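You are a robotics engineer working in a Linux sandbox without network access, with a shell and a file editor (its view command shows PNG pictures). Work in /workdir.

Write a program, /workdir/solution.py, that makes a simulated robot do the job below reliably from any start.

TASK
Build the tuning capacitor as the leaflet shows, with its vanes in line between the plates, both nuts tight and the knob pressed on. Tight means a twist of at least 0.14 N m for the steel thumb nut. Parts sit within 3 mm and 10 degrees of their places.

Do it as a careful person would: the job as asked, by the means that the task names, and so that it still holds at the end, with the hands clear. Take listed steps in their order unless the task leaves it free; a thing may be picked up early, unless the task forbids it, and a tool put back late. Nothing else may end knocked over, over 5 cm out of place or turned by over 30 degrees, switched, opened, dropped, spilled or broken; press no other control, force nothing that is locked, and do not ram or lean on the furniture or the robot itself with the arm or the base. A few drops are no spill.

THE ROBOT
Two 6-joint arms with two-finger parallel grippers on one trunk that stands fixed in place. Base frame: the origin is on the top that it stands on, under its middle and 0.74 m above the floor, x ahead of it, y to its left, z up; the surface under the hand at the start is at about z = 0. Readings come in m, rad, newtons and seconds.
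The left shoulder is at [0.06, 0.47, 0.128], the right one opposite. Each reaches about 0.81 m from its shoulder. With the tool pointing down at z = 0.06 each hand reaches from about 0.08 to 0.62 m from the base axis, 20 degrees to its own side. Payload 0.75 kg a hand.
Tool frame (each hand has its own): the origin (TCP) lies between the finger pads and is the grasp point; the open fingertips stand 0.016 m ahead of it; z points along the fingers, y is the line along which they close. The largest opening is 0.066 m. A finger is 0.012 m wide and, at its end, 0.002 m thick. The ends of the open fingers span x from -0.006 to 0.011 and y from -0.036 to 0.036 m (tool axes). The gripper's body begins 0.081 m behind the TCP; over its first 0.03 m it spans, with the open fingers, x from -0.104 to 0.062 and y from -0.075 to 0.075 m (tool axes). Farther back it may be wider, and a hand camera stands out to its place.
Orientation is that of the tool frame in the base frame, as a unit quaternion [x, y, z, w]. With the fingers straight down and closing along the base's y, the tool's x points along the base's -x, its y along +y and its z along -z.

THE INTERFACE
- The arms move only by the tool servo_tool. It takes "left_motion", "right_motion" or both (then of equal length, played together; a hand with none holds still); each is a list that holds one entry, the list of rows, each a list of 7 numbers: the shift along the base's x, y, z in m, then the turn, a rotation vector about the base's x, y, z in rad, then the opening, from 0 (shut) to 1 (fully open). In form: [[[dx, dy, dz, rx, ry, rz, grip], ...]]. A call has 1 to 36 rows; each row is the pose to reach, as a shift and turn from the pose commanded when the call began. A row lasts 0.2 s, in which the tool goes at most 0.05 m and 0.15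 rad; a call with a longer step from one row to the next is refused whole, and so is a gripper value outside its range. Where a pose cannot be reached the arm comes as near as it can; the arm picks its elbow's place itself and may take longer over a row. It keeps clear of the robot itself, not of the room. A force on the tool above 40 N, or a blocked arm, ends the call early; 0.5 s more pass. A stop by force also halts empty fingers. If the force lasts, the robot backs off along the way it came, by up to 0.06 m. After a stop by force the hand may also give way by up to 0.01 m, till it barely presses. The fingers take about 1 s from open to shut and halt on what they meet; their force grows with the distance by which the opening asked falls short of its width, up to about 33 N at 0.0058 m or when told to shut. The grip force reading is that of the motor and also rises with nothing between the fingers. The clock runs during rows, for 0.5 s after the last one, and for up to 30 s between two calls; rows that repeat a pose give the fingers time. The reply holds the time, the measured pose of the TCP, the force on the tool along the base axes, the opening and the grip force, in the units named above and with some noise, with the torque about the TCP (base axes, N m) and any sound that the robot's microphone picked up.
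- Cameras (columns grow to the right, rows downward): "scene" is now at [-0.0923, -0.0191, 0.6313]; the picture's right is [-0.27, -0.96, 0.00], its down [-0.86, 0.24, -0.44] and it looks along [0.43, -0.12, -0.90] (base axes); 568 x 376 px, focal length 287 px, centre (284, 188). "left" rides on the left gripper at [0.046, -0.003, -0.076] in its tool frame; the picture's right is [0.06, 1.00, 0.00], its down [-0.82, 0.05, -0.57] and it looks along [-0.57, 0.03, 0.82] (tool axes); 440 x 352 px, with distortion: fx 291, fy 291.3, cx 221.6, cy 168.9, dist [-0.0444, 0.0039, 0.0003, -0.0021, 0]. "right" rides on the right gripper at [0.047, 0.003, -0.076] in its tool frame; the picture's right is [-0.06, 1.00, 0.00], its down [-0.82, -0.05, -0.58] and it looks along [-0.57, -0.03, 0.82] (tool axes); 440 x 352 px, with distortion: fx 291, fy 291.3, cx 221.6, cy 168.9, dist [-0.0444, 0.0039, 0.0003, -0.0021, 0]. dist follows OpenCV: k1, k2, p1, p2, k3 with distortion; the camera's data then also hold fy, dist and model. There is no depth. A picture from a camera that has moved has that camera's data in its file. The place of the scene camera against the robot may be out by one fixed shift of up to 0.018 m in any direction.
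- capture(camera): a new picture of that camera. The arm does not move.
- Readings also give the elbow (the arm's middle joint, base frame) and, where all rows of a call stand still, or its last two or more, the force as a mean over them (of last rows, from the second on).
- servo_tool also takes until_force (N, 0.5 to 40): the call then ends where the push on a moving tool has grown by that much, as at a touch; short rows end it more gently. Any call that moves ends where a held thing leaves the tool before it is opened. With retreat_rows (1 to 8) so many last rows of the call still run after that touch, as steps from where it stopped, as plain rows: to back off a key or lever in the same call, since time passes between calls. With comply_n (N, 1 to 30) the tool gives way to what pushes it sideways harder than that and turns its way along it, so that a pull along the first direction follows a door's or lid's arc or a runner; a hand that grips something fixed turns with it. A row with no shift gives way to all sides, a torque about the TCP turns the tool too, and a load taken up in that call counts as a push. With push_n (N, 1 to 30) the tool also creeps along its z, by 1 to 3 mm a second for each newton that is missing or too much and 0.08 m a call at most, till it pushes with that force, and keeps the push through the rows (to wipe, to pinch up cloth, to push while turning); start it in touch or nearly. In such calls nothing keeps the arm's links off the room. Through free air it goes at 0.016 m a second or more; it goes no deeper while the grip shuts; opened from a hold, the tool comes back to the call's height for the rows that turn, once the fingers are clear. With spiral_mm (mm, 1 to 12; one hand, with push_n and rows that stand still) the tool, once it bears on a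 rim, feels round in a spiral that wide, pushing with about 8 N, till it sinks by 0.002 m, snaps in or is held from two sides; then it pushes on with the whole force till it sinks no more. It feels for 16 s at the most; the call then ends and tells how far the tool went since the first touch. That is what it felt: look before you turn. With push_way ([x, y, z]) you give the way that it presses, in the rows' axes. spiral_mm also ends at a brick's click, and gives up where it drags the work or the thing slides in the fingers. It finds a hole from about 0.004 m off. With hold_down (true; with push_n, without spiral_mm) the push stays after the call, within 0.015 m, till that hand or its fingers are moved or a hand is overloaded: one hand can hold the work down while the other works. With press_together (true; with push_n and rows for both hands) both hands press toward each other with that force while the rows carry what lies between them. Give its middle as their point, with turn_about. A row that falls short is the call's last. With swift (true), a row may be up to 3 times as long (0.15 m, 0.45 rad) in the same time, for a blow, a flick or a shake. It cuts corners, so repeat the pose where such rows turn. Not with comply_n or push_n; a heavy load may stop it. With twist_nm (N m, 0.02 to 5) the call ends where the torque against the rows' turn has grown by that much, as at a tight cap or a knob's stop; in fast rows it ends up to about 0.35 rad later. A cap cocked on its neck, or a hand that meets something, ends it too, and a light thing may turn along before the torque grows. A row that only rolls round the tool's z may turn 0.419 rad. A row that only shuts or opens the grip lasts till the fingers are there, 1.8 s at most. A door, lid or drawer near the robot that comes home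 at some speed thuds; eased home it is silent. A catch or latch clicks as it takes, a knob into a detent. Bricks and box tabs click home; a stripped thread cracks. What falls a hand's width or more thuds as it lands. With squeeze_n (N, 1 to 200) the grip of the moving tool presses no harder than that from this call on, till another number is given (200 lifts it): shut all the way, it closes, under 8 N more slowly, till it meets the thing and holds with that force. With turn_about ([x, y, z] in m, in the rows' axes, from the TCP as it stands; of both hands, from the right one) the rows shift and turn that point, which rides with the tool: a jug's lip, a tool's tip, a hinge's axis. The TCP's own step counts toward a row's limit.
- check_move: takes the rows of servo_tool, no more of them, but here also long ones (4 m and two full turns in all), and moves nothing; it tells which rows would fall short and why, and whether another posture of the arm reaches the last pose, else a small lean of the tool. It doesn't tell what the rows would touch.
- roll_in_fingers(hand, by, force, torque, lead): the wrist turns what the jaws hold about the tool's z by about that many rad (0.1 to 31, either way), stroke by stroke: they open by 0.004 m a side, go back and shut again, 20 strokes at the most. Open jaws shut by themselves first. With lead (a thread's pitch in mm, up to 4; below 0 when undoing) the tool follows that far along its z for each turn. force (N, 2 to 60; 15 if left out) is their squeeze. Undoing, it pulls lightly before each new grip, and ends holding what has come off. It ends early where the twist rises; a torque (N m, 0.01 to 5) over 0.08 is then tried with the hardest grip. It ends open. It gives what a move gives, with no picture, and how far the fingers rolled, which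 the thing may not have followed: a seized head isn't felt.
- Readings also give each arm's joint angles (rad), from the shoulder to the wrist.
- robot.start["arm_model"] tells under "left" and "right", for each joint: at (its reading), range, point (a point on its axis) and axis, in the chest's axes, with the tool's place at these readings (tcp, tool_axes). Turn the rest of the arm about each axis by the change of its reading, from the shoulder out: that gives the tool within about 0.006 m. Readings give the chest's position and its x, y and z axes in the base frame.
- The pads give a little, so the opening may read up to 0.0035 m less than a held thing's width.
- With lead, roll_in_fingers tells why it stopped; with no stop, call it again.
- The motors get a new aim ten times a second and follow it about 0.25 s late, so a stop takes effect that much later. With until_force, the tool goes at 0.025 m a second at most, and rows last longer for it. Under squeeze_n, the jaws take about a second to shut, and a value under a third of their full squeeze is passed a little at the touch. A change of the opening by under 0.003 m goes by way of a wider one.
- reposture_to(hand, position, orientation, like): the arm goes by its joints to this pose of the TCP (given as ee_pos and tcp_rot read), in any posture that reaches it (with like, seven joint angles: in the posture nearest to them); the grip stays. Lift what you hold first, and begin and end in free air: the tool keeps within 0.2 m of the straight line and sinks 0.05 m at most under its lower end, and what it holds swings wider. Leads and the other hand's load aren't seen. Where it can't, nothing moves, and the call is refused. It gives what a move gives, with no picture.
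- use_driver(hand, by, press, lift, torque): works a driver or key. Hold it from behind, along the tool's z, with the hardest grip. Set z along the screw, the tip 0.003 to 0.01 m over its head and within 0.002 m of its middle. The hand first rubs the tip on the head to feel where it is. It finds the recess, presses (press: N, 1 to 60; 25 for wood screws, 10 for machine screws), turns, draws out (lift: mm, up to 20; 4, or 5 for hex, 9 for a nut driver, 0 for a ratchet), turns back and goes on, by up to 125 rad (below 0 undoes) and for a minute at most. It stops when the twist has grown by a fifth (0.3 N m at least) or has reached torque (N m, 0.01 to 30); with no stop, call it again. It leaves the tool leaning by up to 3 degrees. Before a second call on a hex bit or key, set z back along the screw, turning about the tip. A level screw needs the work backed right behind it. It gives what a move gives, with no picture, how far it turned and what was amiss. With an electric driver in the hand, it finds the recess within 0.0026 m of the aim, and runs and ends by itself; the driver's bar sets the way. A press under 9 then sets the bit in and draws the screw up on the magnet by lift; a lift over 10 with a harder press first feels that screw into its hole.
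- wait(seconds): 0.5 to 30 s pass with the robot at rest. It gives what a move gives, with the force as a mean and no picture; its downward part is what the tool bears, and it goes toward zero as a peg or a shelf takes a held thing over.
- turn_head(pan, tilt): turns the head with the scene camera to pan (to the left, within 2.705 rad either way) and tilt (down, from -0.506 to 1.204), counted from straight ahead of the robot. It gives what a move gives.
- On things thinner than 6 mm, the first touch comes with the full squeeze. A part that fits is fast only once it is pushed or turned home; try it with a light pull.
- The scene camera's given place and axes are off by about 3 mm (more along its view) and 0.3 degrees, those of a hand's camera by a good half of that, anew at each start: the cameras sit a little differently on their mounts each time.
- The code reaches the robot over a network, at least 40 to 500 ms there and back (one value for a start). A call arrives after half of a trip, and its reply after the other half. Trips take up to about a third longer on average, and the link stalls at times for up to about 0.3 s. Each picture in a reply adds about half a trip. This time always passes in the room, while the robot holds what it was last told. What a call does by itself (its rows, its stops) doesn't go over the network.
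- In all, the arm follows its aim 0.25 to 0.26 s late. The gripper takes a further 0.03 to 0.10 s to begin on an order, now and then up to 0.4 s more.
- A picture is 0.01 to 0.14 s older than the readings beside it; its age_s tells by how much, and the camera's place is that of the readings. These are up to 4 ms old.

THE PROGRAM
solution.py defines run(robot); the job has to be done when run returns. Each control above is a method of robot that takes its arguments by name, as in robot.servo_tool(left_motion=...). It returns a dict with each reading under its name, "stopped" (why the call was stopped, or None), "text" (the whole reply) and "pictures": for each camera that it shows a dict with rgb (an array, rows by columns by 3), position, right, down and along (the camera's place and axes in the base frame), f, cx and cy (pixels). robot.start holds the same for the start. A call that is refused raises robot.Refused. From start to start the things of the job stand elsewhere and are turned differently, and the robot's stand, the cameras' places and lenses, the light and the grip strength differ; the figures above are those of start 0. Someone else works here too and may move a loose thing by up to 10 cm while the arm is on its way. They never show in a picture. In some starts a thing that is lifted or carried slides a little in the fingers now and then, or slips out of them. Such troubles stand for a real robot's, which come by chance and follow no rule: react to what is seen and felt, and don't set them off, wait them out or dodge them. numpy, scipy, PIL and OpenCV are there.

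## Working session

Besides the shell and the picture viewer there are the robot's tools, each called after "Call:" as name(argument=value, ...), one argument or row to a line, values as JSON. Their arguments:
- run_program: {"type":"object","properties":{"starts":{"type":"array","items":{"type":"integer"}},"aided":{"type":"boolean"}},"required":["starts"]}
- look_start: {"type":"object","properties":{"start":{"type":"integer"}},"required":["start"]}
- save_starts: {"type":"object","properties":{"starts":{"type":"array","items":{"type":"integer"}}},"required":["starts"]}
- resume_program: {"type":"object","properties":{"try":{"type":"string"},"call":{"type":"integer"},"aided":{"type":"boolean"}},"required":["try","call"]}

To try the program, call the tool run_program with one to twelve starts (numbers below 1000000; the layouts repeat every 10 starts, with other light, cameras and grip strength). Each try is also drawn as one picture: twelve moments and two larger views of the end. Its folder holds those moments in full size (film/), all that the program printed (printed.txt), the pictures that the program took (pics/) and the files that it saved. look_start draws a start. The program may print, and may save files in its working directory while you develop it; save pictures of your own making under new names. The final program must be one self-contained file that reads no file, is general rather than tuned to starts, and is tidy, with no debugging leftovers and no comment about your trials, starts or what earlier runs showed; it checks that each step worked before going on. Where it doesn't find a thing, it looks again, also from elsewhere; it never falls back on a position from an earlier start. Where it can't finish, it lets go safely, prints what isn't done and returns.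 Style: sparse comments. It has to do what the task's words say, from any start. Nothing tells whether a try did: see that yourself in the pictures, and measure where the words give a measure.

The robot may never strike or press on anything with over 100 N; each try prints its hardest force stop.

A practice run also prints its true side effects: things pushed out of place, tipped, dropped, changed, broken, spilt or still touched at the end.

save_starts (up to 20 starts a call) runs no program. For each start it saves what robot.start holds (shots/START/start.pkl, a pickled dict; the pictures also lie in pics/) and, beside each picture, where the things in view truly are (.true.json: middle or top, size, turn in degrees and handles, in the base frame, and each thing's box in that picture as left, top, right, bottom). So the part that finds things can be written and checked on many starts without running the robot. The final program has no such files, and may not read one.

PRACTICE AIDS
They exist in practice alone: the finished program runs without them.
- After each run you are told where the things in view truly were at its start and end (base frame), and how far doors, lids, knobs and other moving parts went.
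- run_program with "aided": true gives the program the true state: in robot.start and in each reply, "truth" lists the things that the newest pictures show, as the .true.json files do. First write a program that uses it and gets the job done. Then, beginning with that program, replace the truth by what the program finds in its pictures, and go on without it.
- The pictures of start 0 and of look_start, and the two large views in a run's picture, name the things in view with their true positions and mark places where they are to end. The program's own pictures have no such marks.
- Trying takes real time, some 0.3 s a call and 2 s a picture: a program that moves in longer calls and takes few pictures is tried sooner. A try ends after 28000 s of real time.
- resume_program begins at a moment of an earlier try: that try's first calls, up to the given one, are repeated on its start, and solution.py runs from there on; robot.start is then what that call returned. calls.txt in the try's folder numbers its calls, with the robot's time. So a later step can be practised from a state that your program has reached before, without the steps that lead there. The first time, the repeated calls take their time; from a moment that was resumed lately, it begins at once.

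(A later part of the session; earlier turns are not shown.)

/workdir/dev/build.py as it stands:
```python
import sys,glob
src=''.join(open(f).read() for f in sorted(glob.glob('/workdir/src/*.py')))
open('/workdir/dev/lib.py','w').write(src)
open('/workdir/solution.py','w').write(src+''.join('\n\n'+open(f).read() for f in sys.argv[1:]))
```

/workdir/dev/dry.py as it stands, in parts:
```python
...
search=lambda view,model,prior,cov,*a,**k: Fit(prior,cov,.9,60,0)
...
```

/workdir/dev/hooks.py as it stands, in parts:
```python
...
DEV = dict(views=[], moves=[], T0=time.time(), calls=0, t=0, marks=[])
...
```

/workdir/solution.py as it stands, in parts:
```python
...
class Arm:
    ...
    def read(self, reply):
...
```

```bash
cd /workdir && cat src/60_skills.py
```

```text
# ---------------------------------------------------------------- taking parts up and setting them down

def lean_of(tool):
    """How far the fingers point toward where the camera looks."""
    return np.arctan2(-tool[2, 0], -tool[2, 2])


def leans(tool):
    return abs(lean_of(tool)) > 12 * DEG


class Handler(Finder):
    """Chooses grips, picks parts up and watches them in the fingers."""
    STEADY = spread(0.3, 0.15, 0.3, 0.6)
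    SLIDING = spread((1.5, 0.3), 4, (1, 5), 1)

    def __init__(self, robot):
        super().__init__(robot)
        self.failed = []

    def opening(self, kind):
        return min(FULL_OPEN, kind.width + (10 if kind.flat else 9) * MM)

    def hand_cost(self, arm, tool, width, room):
        """How awkward a pose of the hand is; None where it cannot be taken."""
        clearance = room.clearance(tool, width)
        if clearance < 0.8 * MM or arm.joints(shift(z=0.025) @ tool) is None:
            return None
        joints = [arm.joints(tool), arm.passing(self.lifted(arm, shift(z=0.02) @ tool))]
        if any(q is None for q in joints):
            return None
        corners = act(tool, hand_shape(round(width / MM))[0])
        without_motor = corners[:-8]
        inward = np.linalg.norm(without_motor[:, :2] - arm.shoulder[:2], axis=1).min()
        if inward < 0.085:
            return None
        overhang = max(0.0, self.beyond_board(corners[corners[:, 2] < 0.2]).max(initial=0))
        overhang *= 1 + 4 * abs(lean_of(tool))
        stretched = sum(max(0.0, 0.8 - min(q[k] for q in joints)) for k in (2, 4))
        twisted = max(0.0, abs(joints[0][5]) - 2.2)
        cramped = 0.5 * max(0.0, 5 - clearance / MM) + max(0.0, 0.12 - inward) / 0.003
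        return cramped + overhang / 0.03 + 5 * stretched + 3 * twisted

    def put_poses(self, arm, seat, in_tool, room):
        """Ways to hold a part over its seat: rows of cost, the seat's pose and the height of letting go."""
        options = []
        blind = lean_of(inv(in_tool)) > 30 * DEG
        for T in [] if blind or seat.stop and leans(inv(in_tool)) else seat.turns():
            for rise in (1 * MM, 4 * MM, 7 * MM):
                tool = self.foot @ shift(z=rise) @ T @ inv(in_tool)
                key = (arm.side, *(tool[:3] * 400).round().ravel())
                if key not in room.known:
                    room.known[key] = self.hand_cost(arm, tool, seat.kind.width + 6 * MM, room)
                if room.known[key] is not None:
                    askew = abs(wrap(yaw_of(inv(self.foot) @ tool @ DOWN)))
                    options.append((room.known[key] + 0.8 * askew + rise / 0.005, T, max(seat.stop, T[2, 3] + rise)))
        return sorted(options, key=lambda option: option[0])

    def clutter(self, view, item, tool):
        """How much the picture shows of other things where the fingertips would land."""
        half = self.opening(item.kind) / 2
        pad = [(x * MM, side * (half + y * MM), 0.0165)
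               for x in range(-5, 11) for y in range(-2, 6) for side in (1, -1)]
        uv = view.project(act(tool, pad))
        own = cv2.convexHull(np.float32(view.project(act(item.T, item.kind.standing.corners()))))
        uv = uv[view.sees(uv) & [cv2.pointPolygonTest(own, tuple(p), True) < -2.5 for p in uv.tolist()]]
        u, v = np.rint(uv).astype(int).T + 80
        return 8 * np.max([m[v, u] for m in view.edge_maps()], 0).clip(0.25).sum() / len(pad) - 2 * len(uv) / len(pad)

    def grips(self, item, arms, room, view=None):
        """Rows of cost, arm and grip (in the part's axes) for the ways to take hold of a part."""
        kind, options = item.kind, []
        for grip in kind.grips:
            penalty = 5 * (kind is kind.upright and leans(grip))
            if penalty and any(cost < penalty for cost, _, _ in options):
                continue
            tips = act(item.T @ grip, hand_shape(round(self.opening(kind) / MM))[0])
            tips = tips[tips[:, 2] < tips[:, 2].min() + 0.012]
            depth = max(self.grounds(tip, 4 * MM)[0] - tip[2] for tip in tips)
            grip = shift(z=np.clip(depth + 1.2 * MM, 0, 6.5 * MM)) @ grip
            tool = item.T @ grip
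            failures = sum(np.all(np.abs(gap(tool, T)) < [0.006] * 3 + [0.4] * 3) for T in self.failed)
            for arm in arms if failures < 2 else ():
                cost = self.hand_cost(arm, tool, self.opening(kind), room)
                if cost is not None:
                    cost += 0.3 * abs(arm.joints(tool)[5] - (arm.q[5] if view else 0)) + (arm.side == 'left')
                    cost += 2 * (abs(grip[2, 1]) > 0.1)
                    if view is not None and not kind.flat:
                        cost += 3 * self.clutter(view, item, tool)
                    options.append((cost + penalty + 4 * failures, arm, grip))
        return options

    def best(self, item, options):
        for _, arm, grip in sorted(options, key=lambda option: option[0])[:16]:
            if self.possible(arm, item.T @ grip):
                return arm, grip
        return None

    def plan(self, item, seat, arms, view=None):
        """The best arm and grip for taking a part straight to its seat, or None."""
        if item.kind not in (seat.kind, FALLEN_SHAFT):
            return None
        room, options = self.room(item), []
        for cost, arm, grip in self.grips(item, arms, room, view):
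            puts = self.put_poses(arm, seat, inv(grip) @ item.kind.rest, room)
            if puts:
                options.append((cost + puts[0][0], arm, grip))
        return self.best(item, options)

    def put_lean(self, item, grip):
        """The lean at which a part taken with this grip is set down, and what it then lacks of standing upright."""
        lean = lean_of(grip)
        if item.kind in (item.kind.upright, FALLEN_SHAFT):
            return lean, 0.0
        put = -35 * DEG if lean > 25 * DEG else 50 * DEG if lean < -0.1 else lean
        tilt = tilt_of(pointing_down(0, 0, 0, 0, put) @ inv(grip) @ item.kind.rest)
        return put, min(tilt, np.pi - tilt) if item.kind is LYING_SLEEVE else tilt

    def plan_relay(self, item, arms, view=None):
        """The best arm and grip for setting a part down elsewhere, upright if that can be."""
        if item.kind is SHAFT:
            return None
        return self.best(item, [(cost + 6 * self.put_lean(item, grip)[1], arm, grip)
                                for cost, arm, grip in self.grips(item, arms, self.room(item), view)])

    def clear_height(self, poses, width, room):
        """The least rise at which the hand can pass through these poses."""
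        between = [pose(A[:3, :3], A[:3, 3] + t * (B - A)[:3, 3])
                   for A, B in zip(poses, poses[1:]) for t in np.linspace(0, 1, 5)]
        for rise in np.arange(0, 0.12, 0.008):
            if min(room.clearance(shift(z=rise) @ T, width) for T in between) > 7 * MM:
                return rise
        return None

    def refine(self, view, item, doubt):
        item.cov = item.cov + spread(doubt, 0.8 * doubt, 0.1, 0.1)
        model = item.kind.standing.behind(self.assembly(), item.T)
        found = search(view, model, inv(view.T) @ item.T, item.cov, 6)
        if found.score > 0.42:
            item.T, item.cov = view.T @ found.T, found.cov
        return found.score > 0.42 or item.kind is FALLEN_SHAFT

    def approach(self, arm, item, grip):
        """Looks at a part from two places above; returns it as they show it, with the last picture."""
        self.items.remove(item)
        seen = first = None
        heading = yaw_of(item.T @ grip @ DOWN)
        if item.kind is FALLEN_SHAFT:
            toward = np.arctan2(*(item.place - arm.shoulder[:2])[::-1])
            heading = toward + wrap(heading + np.pi / 2 - toward, np.pi)
        for view in islice(self.glances(arm, item.place, 0.06 + item.kind.radius / 3, heading), 3):
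            found = seen and self.recognise(view, seen, first)
            if found:
                self.note([found])
                return found, view
            seen = min(self.sighted(view, item.kind.upright, item.T[:2, 3], 0.035), default=None,
                       key=lambda seen: np.linalg.norm(seen.place - item.place) / 0.05 - seen.score)
            first = view
        self.misses.append(item)
        return None, None

    def hover_over(self, arm, item, grip):
        """Measures a part from two places near by and ends above it; returns whether it is still there."""
        kind, room = item.kind, self.room(item)
        above = shift(z=kind.height + 0.012 - act(grip, hand_shape(66)[0])[:, 2].min()) @ grip
        backs = (0.022, 0.0) if lean_of(grip) > 12 * DEG else (-0.022, 0.022, 0.0)
        for back in (0.015, 0.0) if kind.flat else backs:
            near = above @ shift(back)
            rise = self.clear_height([item.T @ near, item.T @ above], FULL_OPEN, room)
            if rise is not None and self.possible(arm, shift(z=rise) @ item.T @ near):
                self.travel(arm, shift(z=rise) @ item.T @ near, grip=FULL_OPEN)
                if not self.refine(arm.look(), item, 0.25 + 2 * abs(lean_of(grip))):
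                    return False
                self.go(arm, shift(z=rise) @ item.T @ above)
                return self.refine(arm.look(), item, 0.25)
        self.travel(arm, self.lifted(arm, item.T @ above), grip=self.opening(kind))
        return True

    def grasp(self, arm, item, grip):
        """Closes the fingers on a part and lifts it."""
        if not self.hover_over(arm, item, grip):
            return False
        kind, tips, tool = item.kind, [TIPS[:3, 3]], item.T @ grip
        overlap = kind.height - act(grip, hand_shape(66)[0])[:, 2].min()
        over = shift(z=0.03 if kind is SHAFT else overlap + 0.004) @ tool
        if arm.tool()[2, 3] - over[2, 3] > 0.012:
            self.go(arm, arm.tool(), grip=self.opening(kind), rest=2)
        self.go(arm, over, grip=self.opening(kind), rest=2)
        arm.settle(over, tips, 1.0 * MM)
        for _ in range(2):
            self.go(arm, tool, speed=0.05, contact=overlap < 2.5 * MM)
            short = arm.tool()[2, 3] - tool[2, 3] > 4.5 * MM
            if not short or arm.push > 9:
                break
        if short:
            return False
        if overlap < 2.5 * MM:
            self.go(arm, shift(z=-3.5 * MM) @ tool, speed=0.03, contact=True)
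        else:
            arm.settle(tool, tips, 1.2 * MM, 3)
        if not self.close_on(arm, item, grip):
            return False
        self.items.remove(item)
        if kind is SHAFT:
            self.fixtures.append((HOLDER, item.T))
            self.go(arm, shift(z=0.035) @ arm.tool(), speed=0.08)
        self.go(arm, self.risen(arm))
        return True

    def close_on(self, arm, item, grip):
        arm.jaws(0, squeeze_n=200)
        if abs(arm.width + 1.5 * MM - item.kind.width) > 3.5 * MM:
            return False
        arm.held = Item(item.kind, inv(arm.tool()) @ item.T)
        arm.held.T[1, 3] = inv(grip)[1, 3]
        arm.held.origin = item.T
        self.regard(arm, spread(0.8, 0.25, 0.5, 2 if item.kind.period else 0.1))
        return True

    def regard(self, arm, cov=STEADY):
        """Looks how the part lies in the fingers; returns the picture with that part masked."""
        view, held = arm.look(), arm.held
        prior = arm.hand @ held.T
        rods = [(s, T) for s, T in self.assembly() if s in RODS or s in dict(SHAFT.model.solids)]
        model = held.kind.model.behind(rods, view.T @ prior)
        found = search(view, model, prior, cov, 2)
        pads = inv(held.T) @ TIPS @ shift(z=-4 * MM)
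        sliding = adjoint(pads) @ self.SLIDING @ adjoint(pads).T + self.STEADY
        angles = (0, -2.5, 2.5, -5, 5, -8, 8, -12, 12) if held.kind.flat or held.kind is SHAFT else (0,)
        slid = search(view, model, prior, sliding, 30, [pads @ pitch(a * DEG) @ inv(pads) for a in angles], 4)
        points = shown_edges(model, prior)[:, :3]
        moved = np.linalg.norm(view.px(act(slid.T, points)) - view.px(act(prior, points)), axis=1)
        if moved.max(initial=0) > 3 and slid.score > 0.45 and slid.merit > found.merit + 0.06:
            found = slid
        held.T, held.score = inv(arm.hand) @ found.T, found.score
        view.hide_solids(held.kind.model.at(view.T @ found.T), 3)
        held.view = view
        return view

    def let_go(self, arm, width):
        arm.jaws(width)
        arm.held = None
        self.go(arm, self.risen(arm))

    def set_down(self, arm, tool):
        held = arm.held
        self.travel(arm, shift(z=0.025) @ tool)
        self.go(arm, shift(z=0.006) @ tool, speed=0.08)
        arm.settle(shift(z=0.006) @ tool, [TIPS[:3, 3]], 1.5 * MM, 3)
        self.go(arm, tool, speed=0.03, contact=True)
        self.let_go(arm, self.opening(held.kind))

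    def handy(self, item, seat):
        """Whether a part could be taken straight to its seat, or else be turned toward upright."""
        if item.kind in (seat.kind, FALLEN_SHAFT):
            return self.plan(item, seat, self.arms) is not None
        choice = self.plan_relay(item, self.arms)
        return choice is not None and self.put_lean(item, choice[1])[1] < tilt_of(item.kind.rest) - 75 * DEG

    def relay(self, arm, item, grip, seat):
        """Sets the held part down where it is handy; a nut that is upside down is righted by way of its side."""
        room, (lean, tilt), held = self.room(), self.put_lean(item, grip), arm.held
        hand = hand_shape(round(self.opening(held.kind) / MM))[0]
        kind = FALLEN_SHAFT if seat.kind is SHAFT else seat.kind
        if kind is NUT:
            kind = min([NUT] + FALLEN[NUT], key=lambda form: abs(tilt_of(form.rest) - tilt))
        for place, level, heading in self.resting_places(item):
            options = []
            for yaw in np.arange(24) * 15 * DEG:
                tool = pointing_down(0, 0, 0, yaw, lean)
                if heading is not None:
                    tool = spin(wrap(heading - yaw_of(tool @ held.T), np.pi)) @ tool
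                lowest = act(tool @ held.T, held.kind.model.corners())[:, 2].min() - level
                lowest = min(lowest, act(tool, hand)[:, 2].min() - MM - self.grounds(place)[0])
                tool = shift(*(place - act(tool @ held.T, held.kind.middle)[:2]), -lowest) @ tool
                cost = self.hand_cost(arm, tool, self.opening(held.kind), room)
                if cost is not None and not any(np.abs(tool - other).max() < 0.05 for _, other in options):
                    options.append((cost + 0.3 * np.abs(arm.joints(tool) - arm.q).sum(), tool))
            for _, tool in sorted(options, key=lambda option: option[0])[:6 if kind.period else 1]:
                axis = (tool @ held.T @ held.kind.rest)[:3, 2]
                yaw = np.arctan2(axis[1], axis[0]) if kind is LYING_NUT else yaw_of(tool @ held.T)
                T = shift(*place, level) @ spin(yaw) @ shift(*-kind.middle[:2])
                moved = Item(kind, T, spread(4, 1, 0.2, 0.1), 1.0)
                if self.handy(moved, seat) and self.possible(arm, tool):
                    self.set_down(arm, tool)
                    self.items.append(moved)
                    return
        raise Trouble(f'there is no room to set the {seat.kind.name} down')

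    def choose(self, seat):
        """A part for this seat, with the arm and the grip that suit it; one that may lie on others goes first."""
        def missed(item):
            return sum(item.matches(miss, 0.012) for miss in self.misses)

        def doubt(item):
            out = self.beyond_board(item.place)[0]
            off_board = np.clip(out / 0.01, 0, 1) + (out > 0.13)
            return 3 * missed(item) + off_board - round(item.score, 1) - np.sign(seat.T[1, 3]) * item.place[1]

        items = sorted((item for item in self.items if item.kind.upright is seat.kind and missed(item) < 2), key=doubt)
        strays = [item for item in items
                  if item.kind.flat and not any(item.matches(home, 0.015) for home in self.homes)]
        for group in (strays, items):
            for direct in (True, False):
                for item in group:
                    choice = self.plan(item, seat, self.arms) if direct else self.plan_relay(item, self.arms)
                    if choice:
                        return (item, *choice)
        return None

    def pick(self, seat, last):
        """Takes up a part for this seat, searching round its last place if need be; returns the arm that holds it."""
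        looks = None
        for _ in range(12):
            while (chosen := self.choose(seat)) is None:
                looks = looks or self.comb(seat.kind, last)
                next(looks)
            item, arm, grip = chosen
            last = item.place
            item, view = self.approach(arm, item, grip)
            if item is not None:
                direct = self.plan(item, seat, [arm], view) or self.plan(item, seat, self.arms)
                choice = direct or self.plan_relay(item, [arm], view) or self.plan_relay(item, self.arms)
                if choice is None:
                    self.misses.append(item)
                    continue
                arm, grip = choice
                self.failed.append(item.T @ grip)
                if not self.grasp(arm, item, grip):
                    self.items.remove(item)
                    self.let_go(arm, max(arm.width, self.opening(seat.kind)))
                elif direct:
                    self.failed.pop()
                    held = arm.held
                    held.kind, held.T, held.origin = seat.kind, held.T @ held.kind.rest, item.T @ held.kind.rest
                    return arm
                else:
                    self.relay(arm, item, grip, seat)
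                    self.failed.pop()
            self.survey()
        raise Stuck(f'no {seat.kind.name} could be picked up')
```

```bash
cd /workdir && cat src/70_build.py
```

```text
# ---------------------------------------------------------------- building

class Builder(Handler):
    """Puts each part into its seat and checks it there."""
    NUDGES = [(0, 0, 0), (0, 0, 0), (1, 0, 4), (-1, 0, -4), (0, 1, 8), (0, -1, -8),
              (1.5, 1.5, 13), (-1.5, -1.5, -13), (1.5, -1.5, 19), (-1.5, 1.5, -19)]
    STROKE = 2.5
    TIGHT, ENOUGH = 0.21, 0.17

    def holding_at(self, arm, place, z):
        """The tool's pose that has the held part at this height over its place."""
        return self.foot @ shift(z=z - place[2, 3]) @ place @ inv(arm.held.T)

    def height(self, arm, seat):
        return act(inv(self.foot) @ arm.tool() @ arm.held.T, seat.holes)[:, 2].max()

    def way_in(self, arm, seat):
        options = self.put_poses(arm, seat, arm.held.T, self.room())
        if not options:
            raise Trouble(f'the {seat.kind.name} lies askew in the fingers')
        return options[0][1:]

    def sight_posts(self, arm, seat):
        """Measures the foot from a place near the seat from which the held part hides little of it."""
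        goal = self.lifted(arm, self.holding_at(arm, self.way_in(arm, seat)[0], seat.entries[0] + 0.022))
        model, mask = self.foot_model(), arm.held.view

        def shown(tool):
            T = arm.hand @ inv(tool) @ self.foot
            E = shown_edges(model, T)
            seen = across(mask, T, E)[2]
            return min(seen.sum(), 100) + 2 * min(30, (seen & (E[:, 2] > 0.08)).sum()) - apart(tool, goal) / 0.002

        places = [goal] + [shift(x, y) @ goal for r in (0.03, 0.05) for x, y in ring(0, 0, r, 8)]
        for tool in islice((T for T in sorted(places, key=shown, reverse=True) if self.possible(arm, T)), 3):
            self.travel(arm, tool)
            if self.calibration.update(self.regard(arm), model):
                return True
        return False

    def hover(self, arm, seat):
        """Brings the held part over its rods; returns its place and the height at which to let go."""
        if not self.sight_posts(arm, seat):
            self.scene()
            if not self.sight_posts(arm, seat):
                raise Trouble('the foot is not to be seen where it stood')
        place, end = self.way_in(arm, seat)
        goal = self.holding_at(arm, place, seat.entries[0] + 0.011)
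        self.go(arm, *self.way(arm, goal), speed=0.15)
        self.calibration.update(self.regard(arm), self.foot_model())
        return place, end

    def lower(self, arm, seat, place, end):
        """Lowers the held part step by step; where it catches, it is raised and tried a little aside."""
        top, stride = seat.entries[0], 0.014 if len(seat.holes) > 1 else 0.022
        z, nudge = min(top + 0.003, self.height(arm, seat)), 0
        for _ in range(30):
            if z <= end:
                return
            x, y, yaw = self.NUDGES[nudge]
            nudged = place @ shift(x * MM, y * MM) @ spin(yaw * DEG * (seat.kind is VANE and z < top))
            if z > top:
                arm.settle(self.holding_at(arm, nudged, z), act(arm.held.T, seat.holes), 0.5 * MM, 5)
            ahead = [entry - 0.007 if z < entry + 0.005 else entry + 0.003 for entry in seat.entries if entry < z]
            target = max([end, z - stride] + ahead)
            self.go(arm, self.holding_at(arm, nudged, target), speed=0.05, contact=True)
            self.regard(arm)
            z = self.height(arm, seat)
            if z - target < (3 if arm.push > 11 else 6.2) * MM:
                z, nudge = target, 0
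                continue
            nudge += 1
            if nudge == len(self.NUDGES):
                break
            z = top + 0.003 if z > top - 0.003 else z + 0.003
            self.go(arm, self.holding_at(arm, place, z), speed=0.05, contact=True)
            self.calibration.update(self.regard(arm), self.foot_model())
        raise Trouble(f'the {seat.kind.name} does not go down')

    def grip_nut(self, arm, seat, place):
        """Opens, turns the wrist back and takes the nut squarely; returns how high it stands over its seat."""
        arm.jaws(self.opening(NUT))
        arm.held = None
        arm.roll(-self.STROKE - arm.wrist)
        found = self.find_on_rods(arm.look(), seat, place, 0.33)
        if found is None:
            raise Trouble('the nut is not to be seen on its post')
        goal = self.foot @ pointing_down(*place[:2, 3], found[2, 3] + 0.022, yaw_of(inv(self.foot) @ arm.tool() @ DOWN))
        arm.settle(goal, [(0, 0, 0.012)], 0.7 * MM, 4)
        arm.jaws(0, squeeze_n=200)
        if arm.width < NUT.width - 4.5 * MM:
            raise Trouble('the fingers missed the nut')
        return found[2, 3] - place[2, 3]

    def tighten(self, arm, friction):
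        """Turns the seated nut on in small steps; returns the most twist that it took, less the wrist's friction."""
        start, twists, most = arm.tool()[:3, 3], [0.0, 0.0], 0.0
        while most < self.TIGHT and arm.wrist < 2.9 and len(twists) < 42:
            arm.roll(0.035)
            twists.append(arm.twist - friction)
            slid = np.linalg.norm(arm.tool()[:3, 3] - start) > 3 * MM
            if slid or len(twists) > 12 and np.mean(twists[-8:]) < 0.03:
                break
            most = max(most, np.mean(twists[-3:]))
        return most

    def screw(self, arm, seat, place):
        """Runs the nut down stroke by stroke, bearing on it as far as the grip allows so that the foot stays put."""
        idle, twists = [0.06], []
        for _ in range(22):
            rise = self.grip_nut(arm, seat, place)
            light = np.clip(0.6 * (arm.squeeze - 14), 2, 12)
            arm.bear(10 if rise > 3 * MM else min(10, light))
            if arm.roll(self.STROKE - arm.wrist, step=0.155, twist_nm=0.08):
                idle.append(arm.twist)
            elif rise < 2.5 * MM:
                arm.bear(light)
                twists.append(self.tighten(arm, max(0.04, np.median(idle))))
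            arm.bear(0)
            if max(twists, default=0) >= (self.TIGHT if len(twists) < 4 else self.ENOUGH):
                return
        raise Trouble('the nut does not come tight')

    def press(self, arm):
        """Presses the knob harder and harder till it snaps on."""
        arm.held.origin = None
        for force in (8, 11, 14, 17, 20, 24, 28):
            arm.bear(force)
            if arm.reply.get('heard'):
                break
        arm.bear(10)
        arm.bear(0)

    def find_on_rods(self, view, seat, place, least=0.5):
        """The part's pose on its rods, in the foot's axes, as this picture shows it; or None."""
        self.calibration.update(view, self.foot_model().behind(seat.kind.model.at(place)))

        def trial(z, yaw=0.0):
            T = shift(z=z) @ place @ spin(yaw)
            model = seat.kind.model.behind(Model(RODS).solids + self.stack(), T)
            cov = spread(0.4, 1.5, 1.0, 4 if seat.kind.period else 0.1)
            return z, fit(view, model, inv(view.T) @ self.foot @ T, cov, reaches=(3, 2, 1.5))

        trials = [trial(z) for z in np.arange(0, seat.entries[0] - place[2, 3] + 0.002, 0.003)]
        if seat.kind is VANE:
            z = max(trials, key=lambda row: row[1].merit)[0]
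            trials += [trial(z, yaw * DEG) for yaw in range(-42, 43, 6)]
        found = max(trials, key=lambda row: row[1].merit)[1]
        return inv(self.foot) @ view.T @ found.T if found.score > least and found.count > 15 else None

    def inspect(self, arm, seat, place):
        """Looks for the part on its rods, from several sides if need be."""
        for view in islice(self.glances(arm, (self.foot @ place)[:2, 3], 0.055, yaw_of(arm.tool() @ DOWN)), 6):
            found = self.find_on_rods(view, seat, place)
            if found is not None:
                return found
        return None

    def regrip(self, arm, seat, found):
        """Takes hold again of a part that is on its rods; returns the arm."""
        item = Item(seat.kind, self.foot @ found)
        choice = self.plan(item, seat, [arm]) or self.plan(item, seat, self.arms)
        if not choice:
            raise Trouble(f'the {seat.kind.name} hangs out of reach')
        arm, grip = choice
        over = shift(z=0.02) @ item.T @ grip
        self.travel(arm, over, grip=self.opening(seat.kind))
        arm.settle(over, [TIPS[:3, 3]], 1.0 * MM)
        self.go(arm, item.T @ grip, speed=0.06)
        arm.settle(item.T @ grip, [TIPS[:3, 3]], 0.8 * MM, 3)
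        if not self.close_on(arm, item, grip):
            raise Trouble(f'the {seat.kind.name} could not be taken hold of')
        arm.held.origin = None
        return arm

    def unload(self):
        """Gets both hands empty and clear; a loose part is put back where it was taken."""
        for arm in self.arms:
            held = arm.held
            if held and held.origin is not None and arm.width > held.kind.width - 6 * MM:
                try:
                    self.go(arm, self.risen(arm), speed=0.08)
                    self.regard(arm)
                    self.set_down(arm, held.origin @ inv(held.T))
                except Trouble as trouble:
                    print(trouble)
            if arm.held or arm.tool()[2, 3] < self.CEILING:
                self.let_go(arm, max(arm.width, held.kind.width if held else 0) + 8 * MM)

    def install(self, seat):
        """Takes a part to its seat, and after a mishap goes on with what is found; returns the arm."""
        arm, place, found, last = self.arms[1], seat.T, None, self.foot[:2, 3]
        for again in range(6):
            done, on_rods = False, found is not None
            try:
                if on_rods:
                    arm, end = self.regrip(arm, seat, found), max(seat.stop, place[2, 3] + MM)
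                else:
                    if again:
                        self.survey()
                        self.seek(seat.kind, last)
                    arm = self.pick(seat, last)
                    place, end = self.hover(arm, seat)
                on_rods = True
                self.lower(arm, seat, place, end)
                if seat.kind is NUT:
                    self.screw(arm, seat, place)
                if seat.kind is KNOB:
                    self.press(arm)
                self.let_go(arm, seat.kind.width + 8 * MM)
                done = True
            except Trouble as trouble:
                print(trouble)
                arm = next((other for other in self.arms if other.held), arm)
            last = arm.tool()[:2, 3]
            self.unload()
            self.calibration.P = self.calibration.loosened(*((1, 0.7) if seat.stop else (0.15, 0.1)))
            found = self.inspect(arm, seat, place) if on_rods else None
            if found is not None and found[2, 3] < place[2, 3] + 2.5 * MM and (done or not seat.stop):
                self.built.append(Item(seat.kind, place))
                return arm
        raise Stuck(f'the {seat.kind.name} does not stay in its place')

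    def vane_angle(self, view):
        """How far the vanes are turned out from between the plates, or None if the picture does not show it."""
        axle = shift(BUSH[0] * MM, BUSH[1] * MM)
        model = Model([(s, shift(z=T[2, 3])) for s, T in self.stack() if s is HALF_DISC])
        rest, cov = [(s, T) for s, T in self.stack() if s is not HALF_DISC], spread(0.5, 0.5, 0.2, 3)
        fits = [fit(view, model.behind(rest, T), inv(view.T) @ self.foot @ T, cov, reaches=(3, 2, 1.5))
                for T in (axle @ spin(angle * DEG) for angle in range(-44, 45, 4))]
        found = max(fits, key=lambda found: found.merit)
        return yaw_of(inv(self.foot) @ view.T @ found.T) if found.score > 0.65 and found.count > 15 else None

    def look_at_vanes(self, arm, knob):
        for view in self.glances(arm, (self.foot @ knob.T)[:2, 3], 0.06, yaw_of(self.foot)):
            self.calibration.update(view, self.foot_model())
            angle = self.vane_angle(view)
            if angle is not None:
                return angle
        raise Stuck('the vanes are not to be seen between the plates')

    def line_up(self, arm, knob):
        """Turns the vanes by the knob till they lie between the plates."""
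        for tolerance in (3, 4, 6):
            angle = self.look_at_vanes(arm, knob)
            if abs(angle) < tolerance * DEG:
                return
            arm = self.regrip(arm, knob, knob.T)
            for _ in range(4):
                arm.roll(angle, step=0.1)
                angle = self.vane_angle(self.regard(arm)) or 0.0
                if abs(angle) < DEG or abs(arm.wrist + angle) > self.STROKE:
                    break
            self.let_go(arm, KNOB.width + 8 * MM)
        if abs(self.look_at_vanes(arm, knob)) > 8 * DEG:
            raise Stuck('the vanes do not stay in line')

    def build(self):
        self.prepare()
        while self.todo:
            seat = self.todo[0]
            arm = self.install(seat)
            self.todo.pop(0)
            self.items = [item for item in self.items if any(item.kind.upright is later.kind for later in self.todo)]
        self.line_up(arm, seat)

    def withdraw(self):
        self.unload()
        for arm in self.arms:
            self.park(arm)


def run(robot):
    builder = Builder(robot)
    try:
        builder.build()
        print('The capacitor is built.')
    except Exception as trouble:
        missing = ', '.join(seat.kind.name for seat in builder.todo) or 'lining up the vanes'
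        print(f'Stopped because {trouble}. Not done: {missing}.')
    try:
        builder.withdraw()
    except (Trouble, robot.Refused) as trouble:
        print(f'The hands are not parked because {trouble}.')
```

```bash
cd /workdir && sed -i 's/^Finder.survey=lambda s,v=None: print(.   SURVEY.)/Finder.recognise=Finder.confirm\n&/' dev/dry.py && (timeout 400 python3 dev/dry.py 3 2>&1 | tail -16); python3 dev/build.py; python3 - <<'E'
import ast,re,collections
src=open('/workdir/solution.py').read()
t=ast.parse(src)
defs=[n.name for n in ast.walk(t) if isinstance(n,(ast.FunctionDef,ast.ClassDef))]
tops=[x.id for n in ast.walk(t) if isinstance(n,ast.Assign) for tg in n.targets for x in ast.walk(tg) if isinstance(x,ast.Name) and x.id.isupper()]
attrs=[x.attr for n in ast.walk(t) if isinstance(n,ast.Assign) for tg in n.targets for x in ast.walk(tg) if isinstance(x,ast.Attribute)]
w=collections.Counter(re.findall(r'\w+',src))
print('unused',[d for d in set(defs+tops+attrs) if w[d]<2])
loads={x.attr for x in ast.walk(t) if isinstance(x,ast.Attribute) and isinstance(x.ctx,ast.Load)}
print('attr never read',set(attrs)-loads)
for f in ast.walk(t):
    if isinstance(f,ast.FunctionDef):
        st={x.id for x in ast.walk(f) if isinstance(x,ast.Name) and isinstance(x.ctx,ast.Store)}|{a.arg for a in f.args.args}
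        ld={x.id for x in ast.walk(f) if isinstance(x,ast.Name) and isinstance(x.ctx,ast.Load)}
        if st-ld-{'_','self'}: print(f.name,st-ld-{'_','self'})
print(max(map(len,src.splitlines())),len(src.splitlines()))
print([l for l in src.splitlines() if re.search(r'open\(|pickle|truth|DEV|TODO',l)])
E
```

```text
   grasp right sleeve [  20.26 -182.65    0.  ] lean 0 q [1.7  0.04 2.28 0.   0.82 1.28] clear 4.0
   put end 79.9 q [1.17 0.13 1.81 0.   1.2  1.18] clear 4.7
sleeve cpu 3.8 sim 50
   grasp right end plate [335.23 -66.13  19.  ] lean 0 q [ 0.99  0.56  1.42 -0.    1.17 -0.57] clear 8.0
   put end 94.2 q [ 1.25  0.28  1.56  0.    1.29 -0.31] clear 7.0
end plate cpu 0.9 sim 46
   grasp right nut [108.74  -5.96   9.  ] lean 0 q [ 1.47  0.51  1.52 -0.    1.11 -0.89] clear 4.0
   put end 105.0 q [1.26 0.46 1.23 0.   1.45 1.27] clear 9.8
nut cpu 3.7 sim 62
   grasp right nut [ 99.14 -53.93   9.  ] lean 0 q [1.48 0.36 1.76 0.   1.02 2.26] clear 3.7
   put end 105.0 q [1.18 0.11 1.76 0.   1.28 1.19] clear 9.8
nut cpu 4.2 sim 117
   grasp right knob [  98.87 -118.95    9.  ] lean 0 q [1.46 0.19 2.03 0.   0.92 0.41] clear 4.8
   put end 109.0 q [1.28 0.24 1.55 0.   1.35 1.29] clear 14.8
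knob cpu 3.4 sim 43
DONE sim 1160.5000000000025 worst swing 0.00034331330696411866
unused ['run']
attr never read set()
edges {'eye'}
120 2088
[]
```

```bash
cd /workdir && cp solution.py /tmp/solution_024.py && md5sum solution.py && tail -5 solution.py
```

```text
96d57c79e410ace1402671578972d82f  solution.py
        print(f'Stopped because {trouble}. Not done: {missing}.')
    try:
        builder.withdraw()
    except (Trouble, robot.Refused) as trouble:
        print(f'The hands are not parked because {trouble}.')
```

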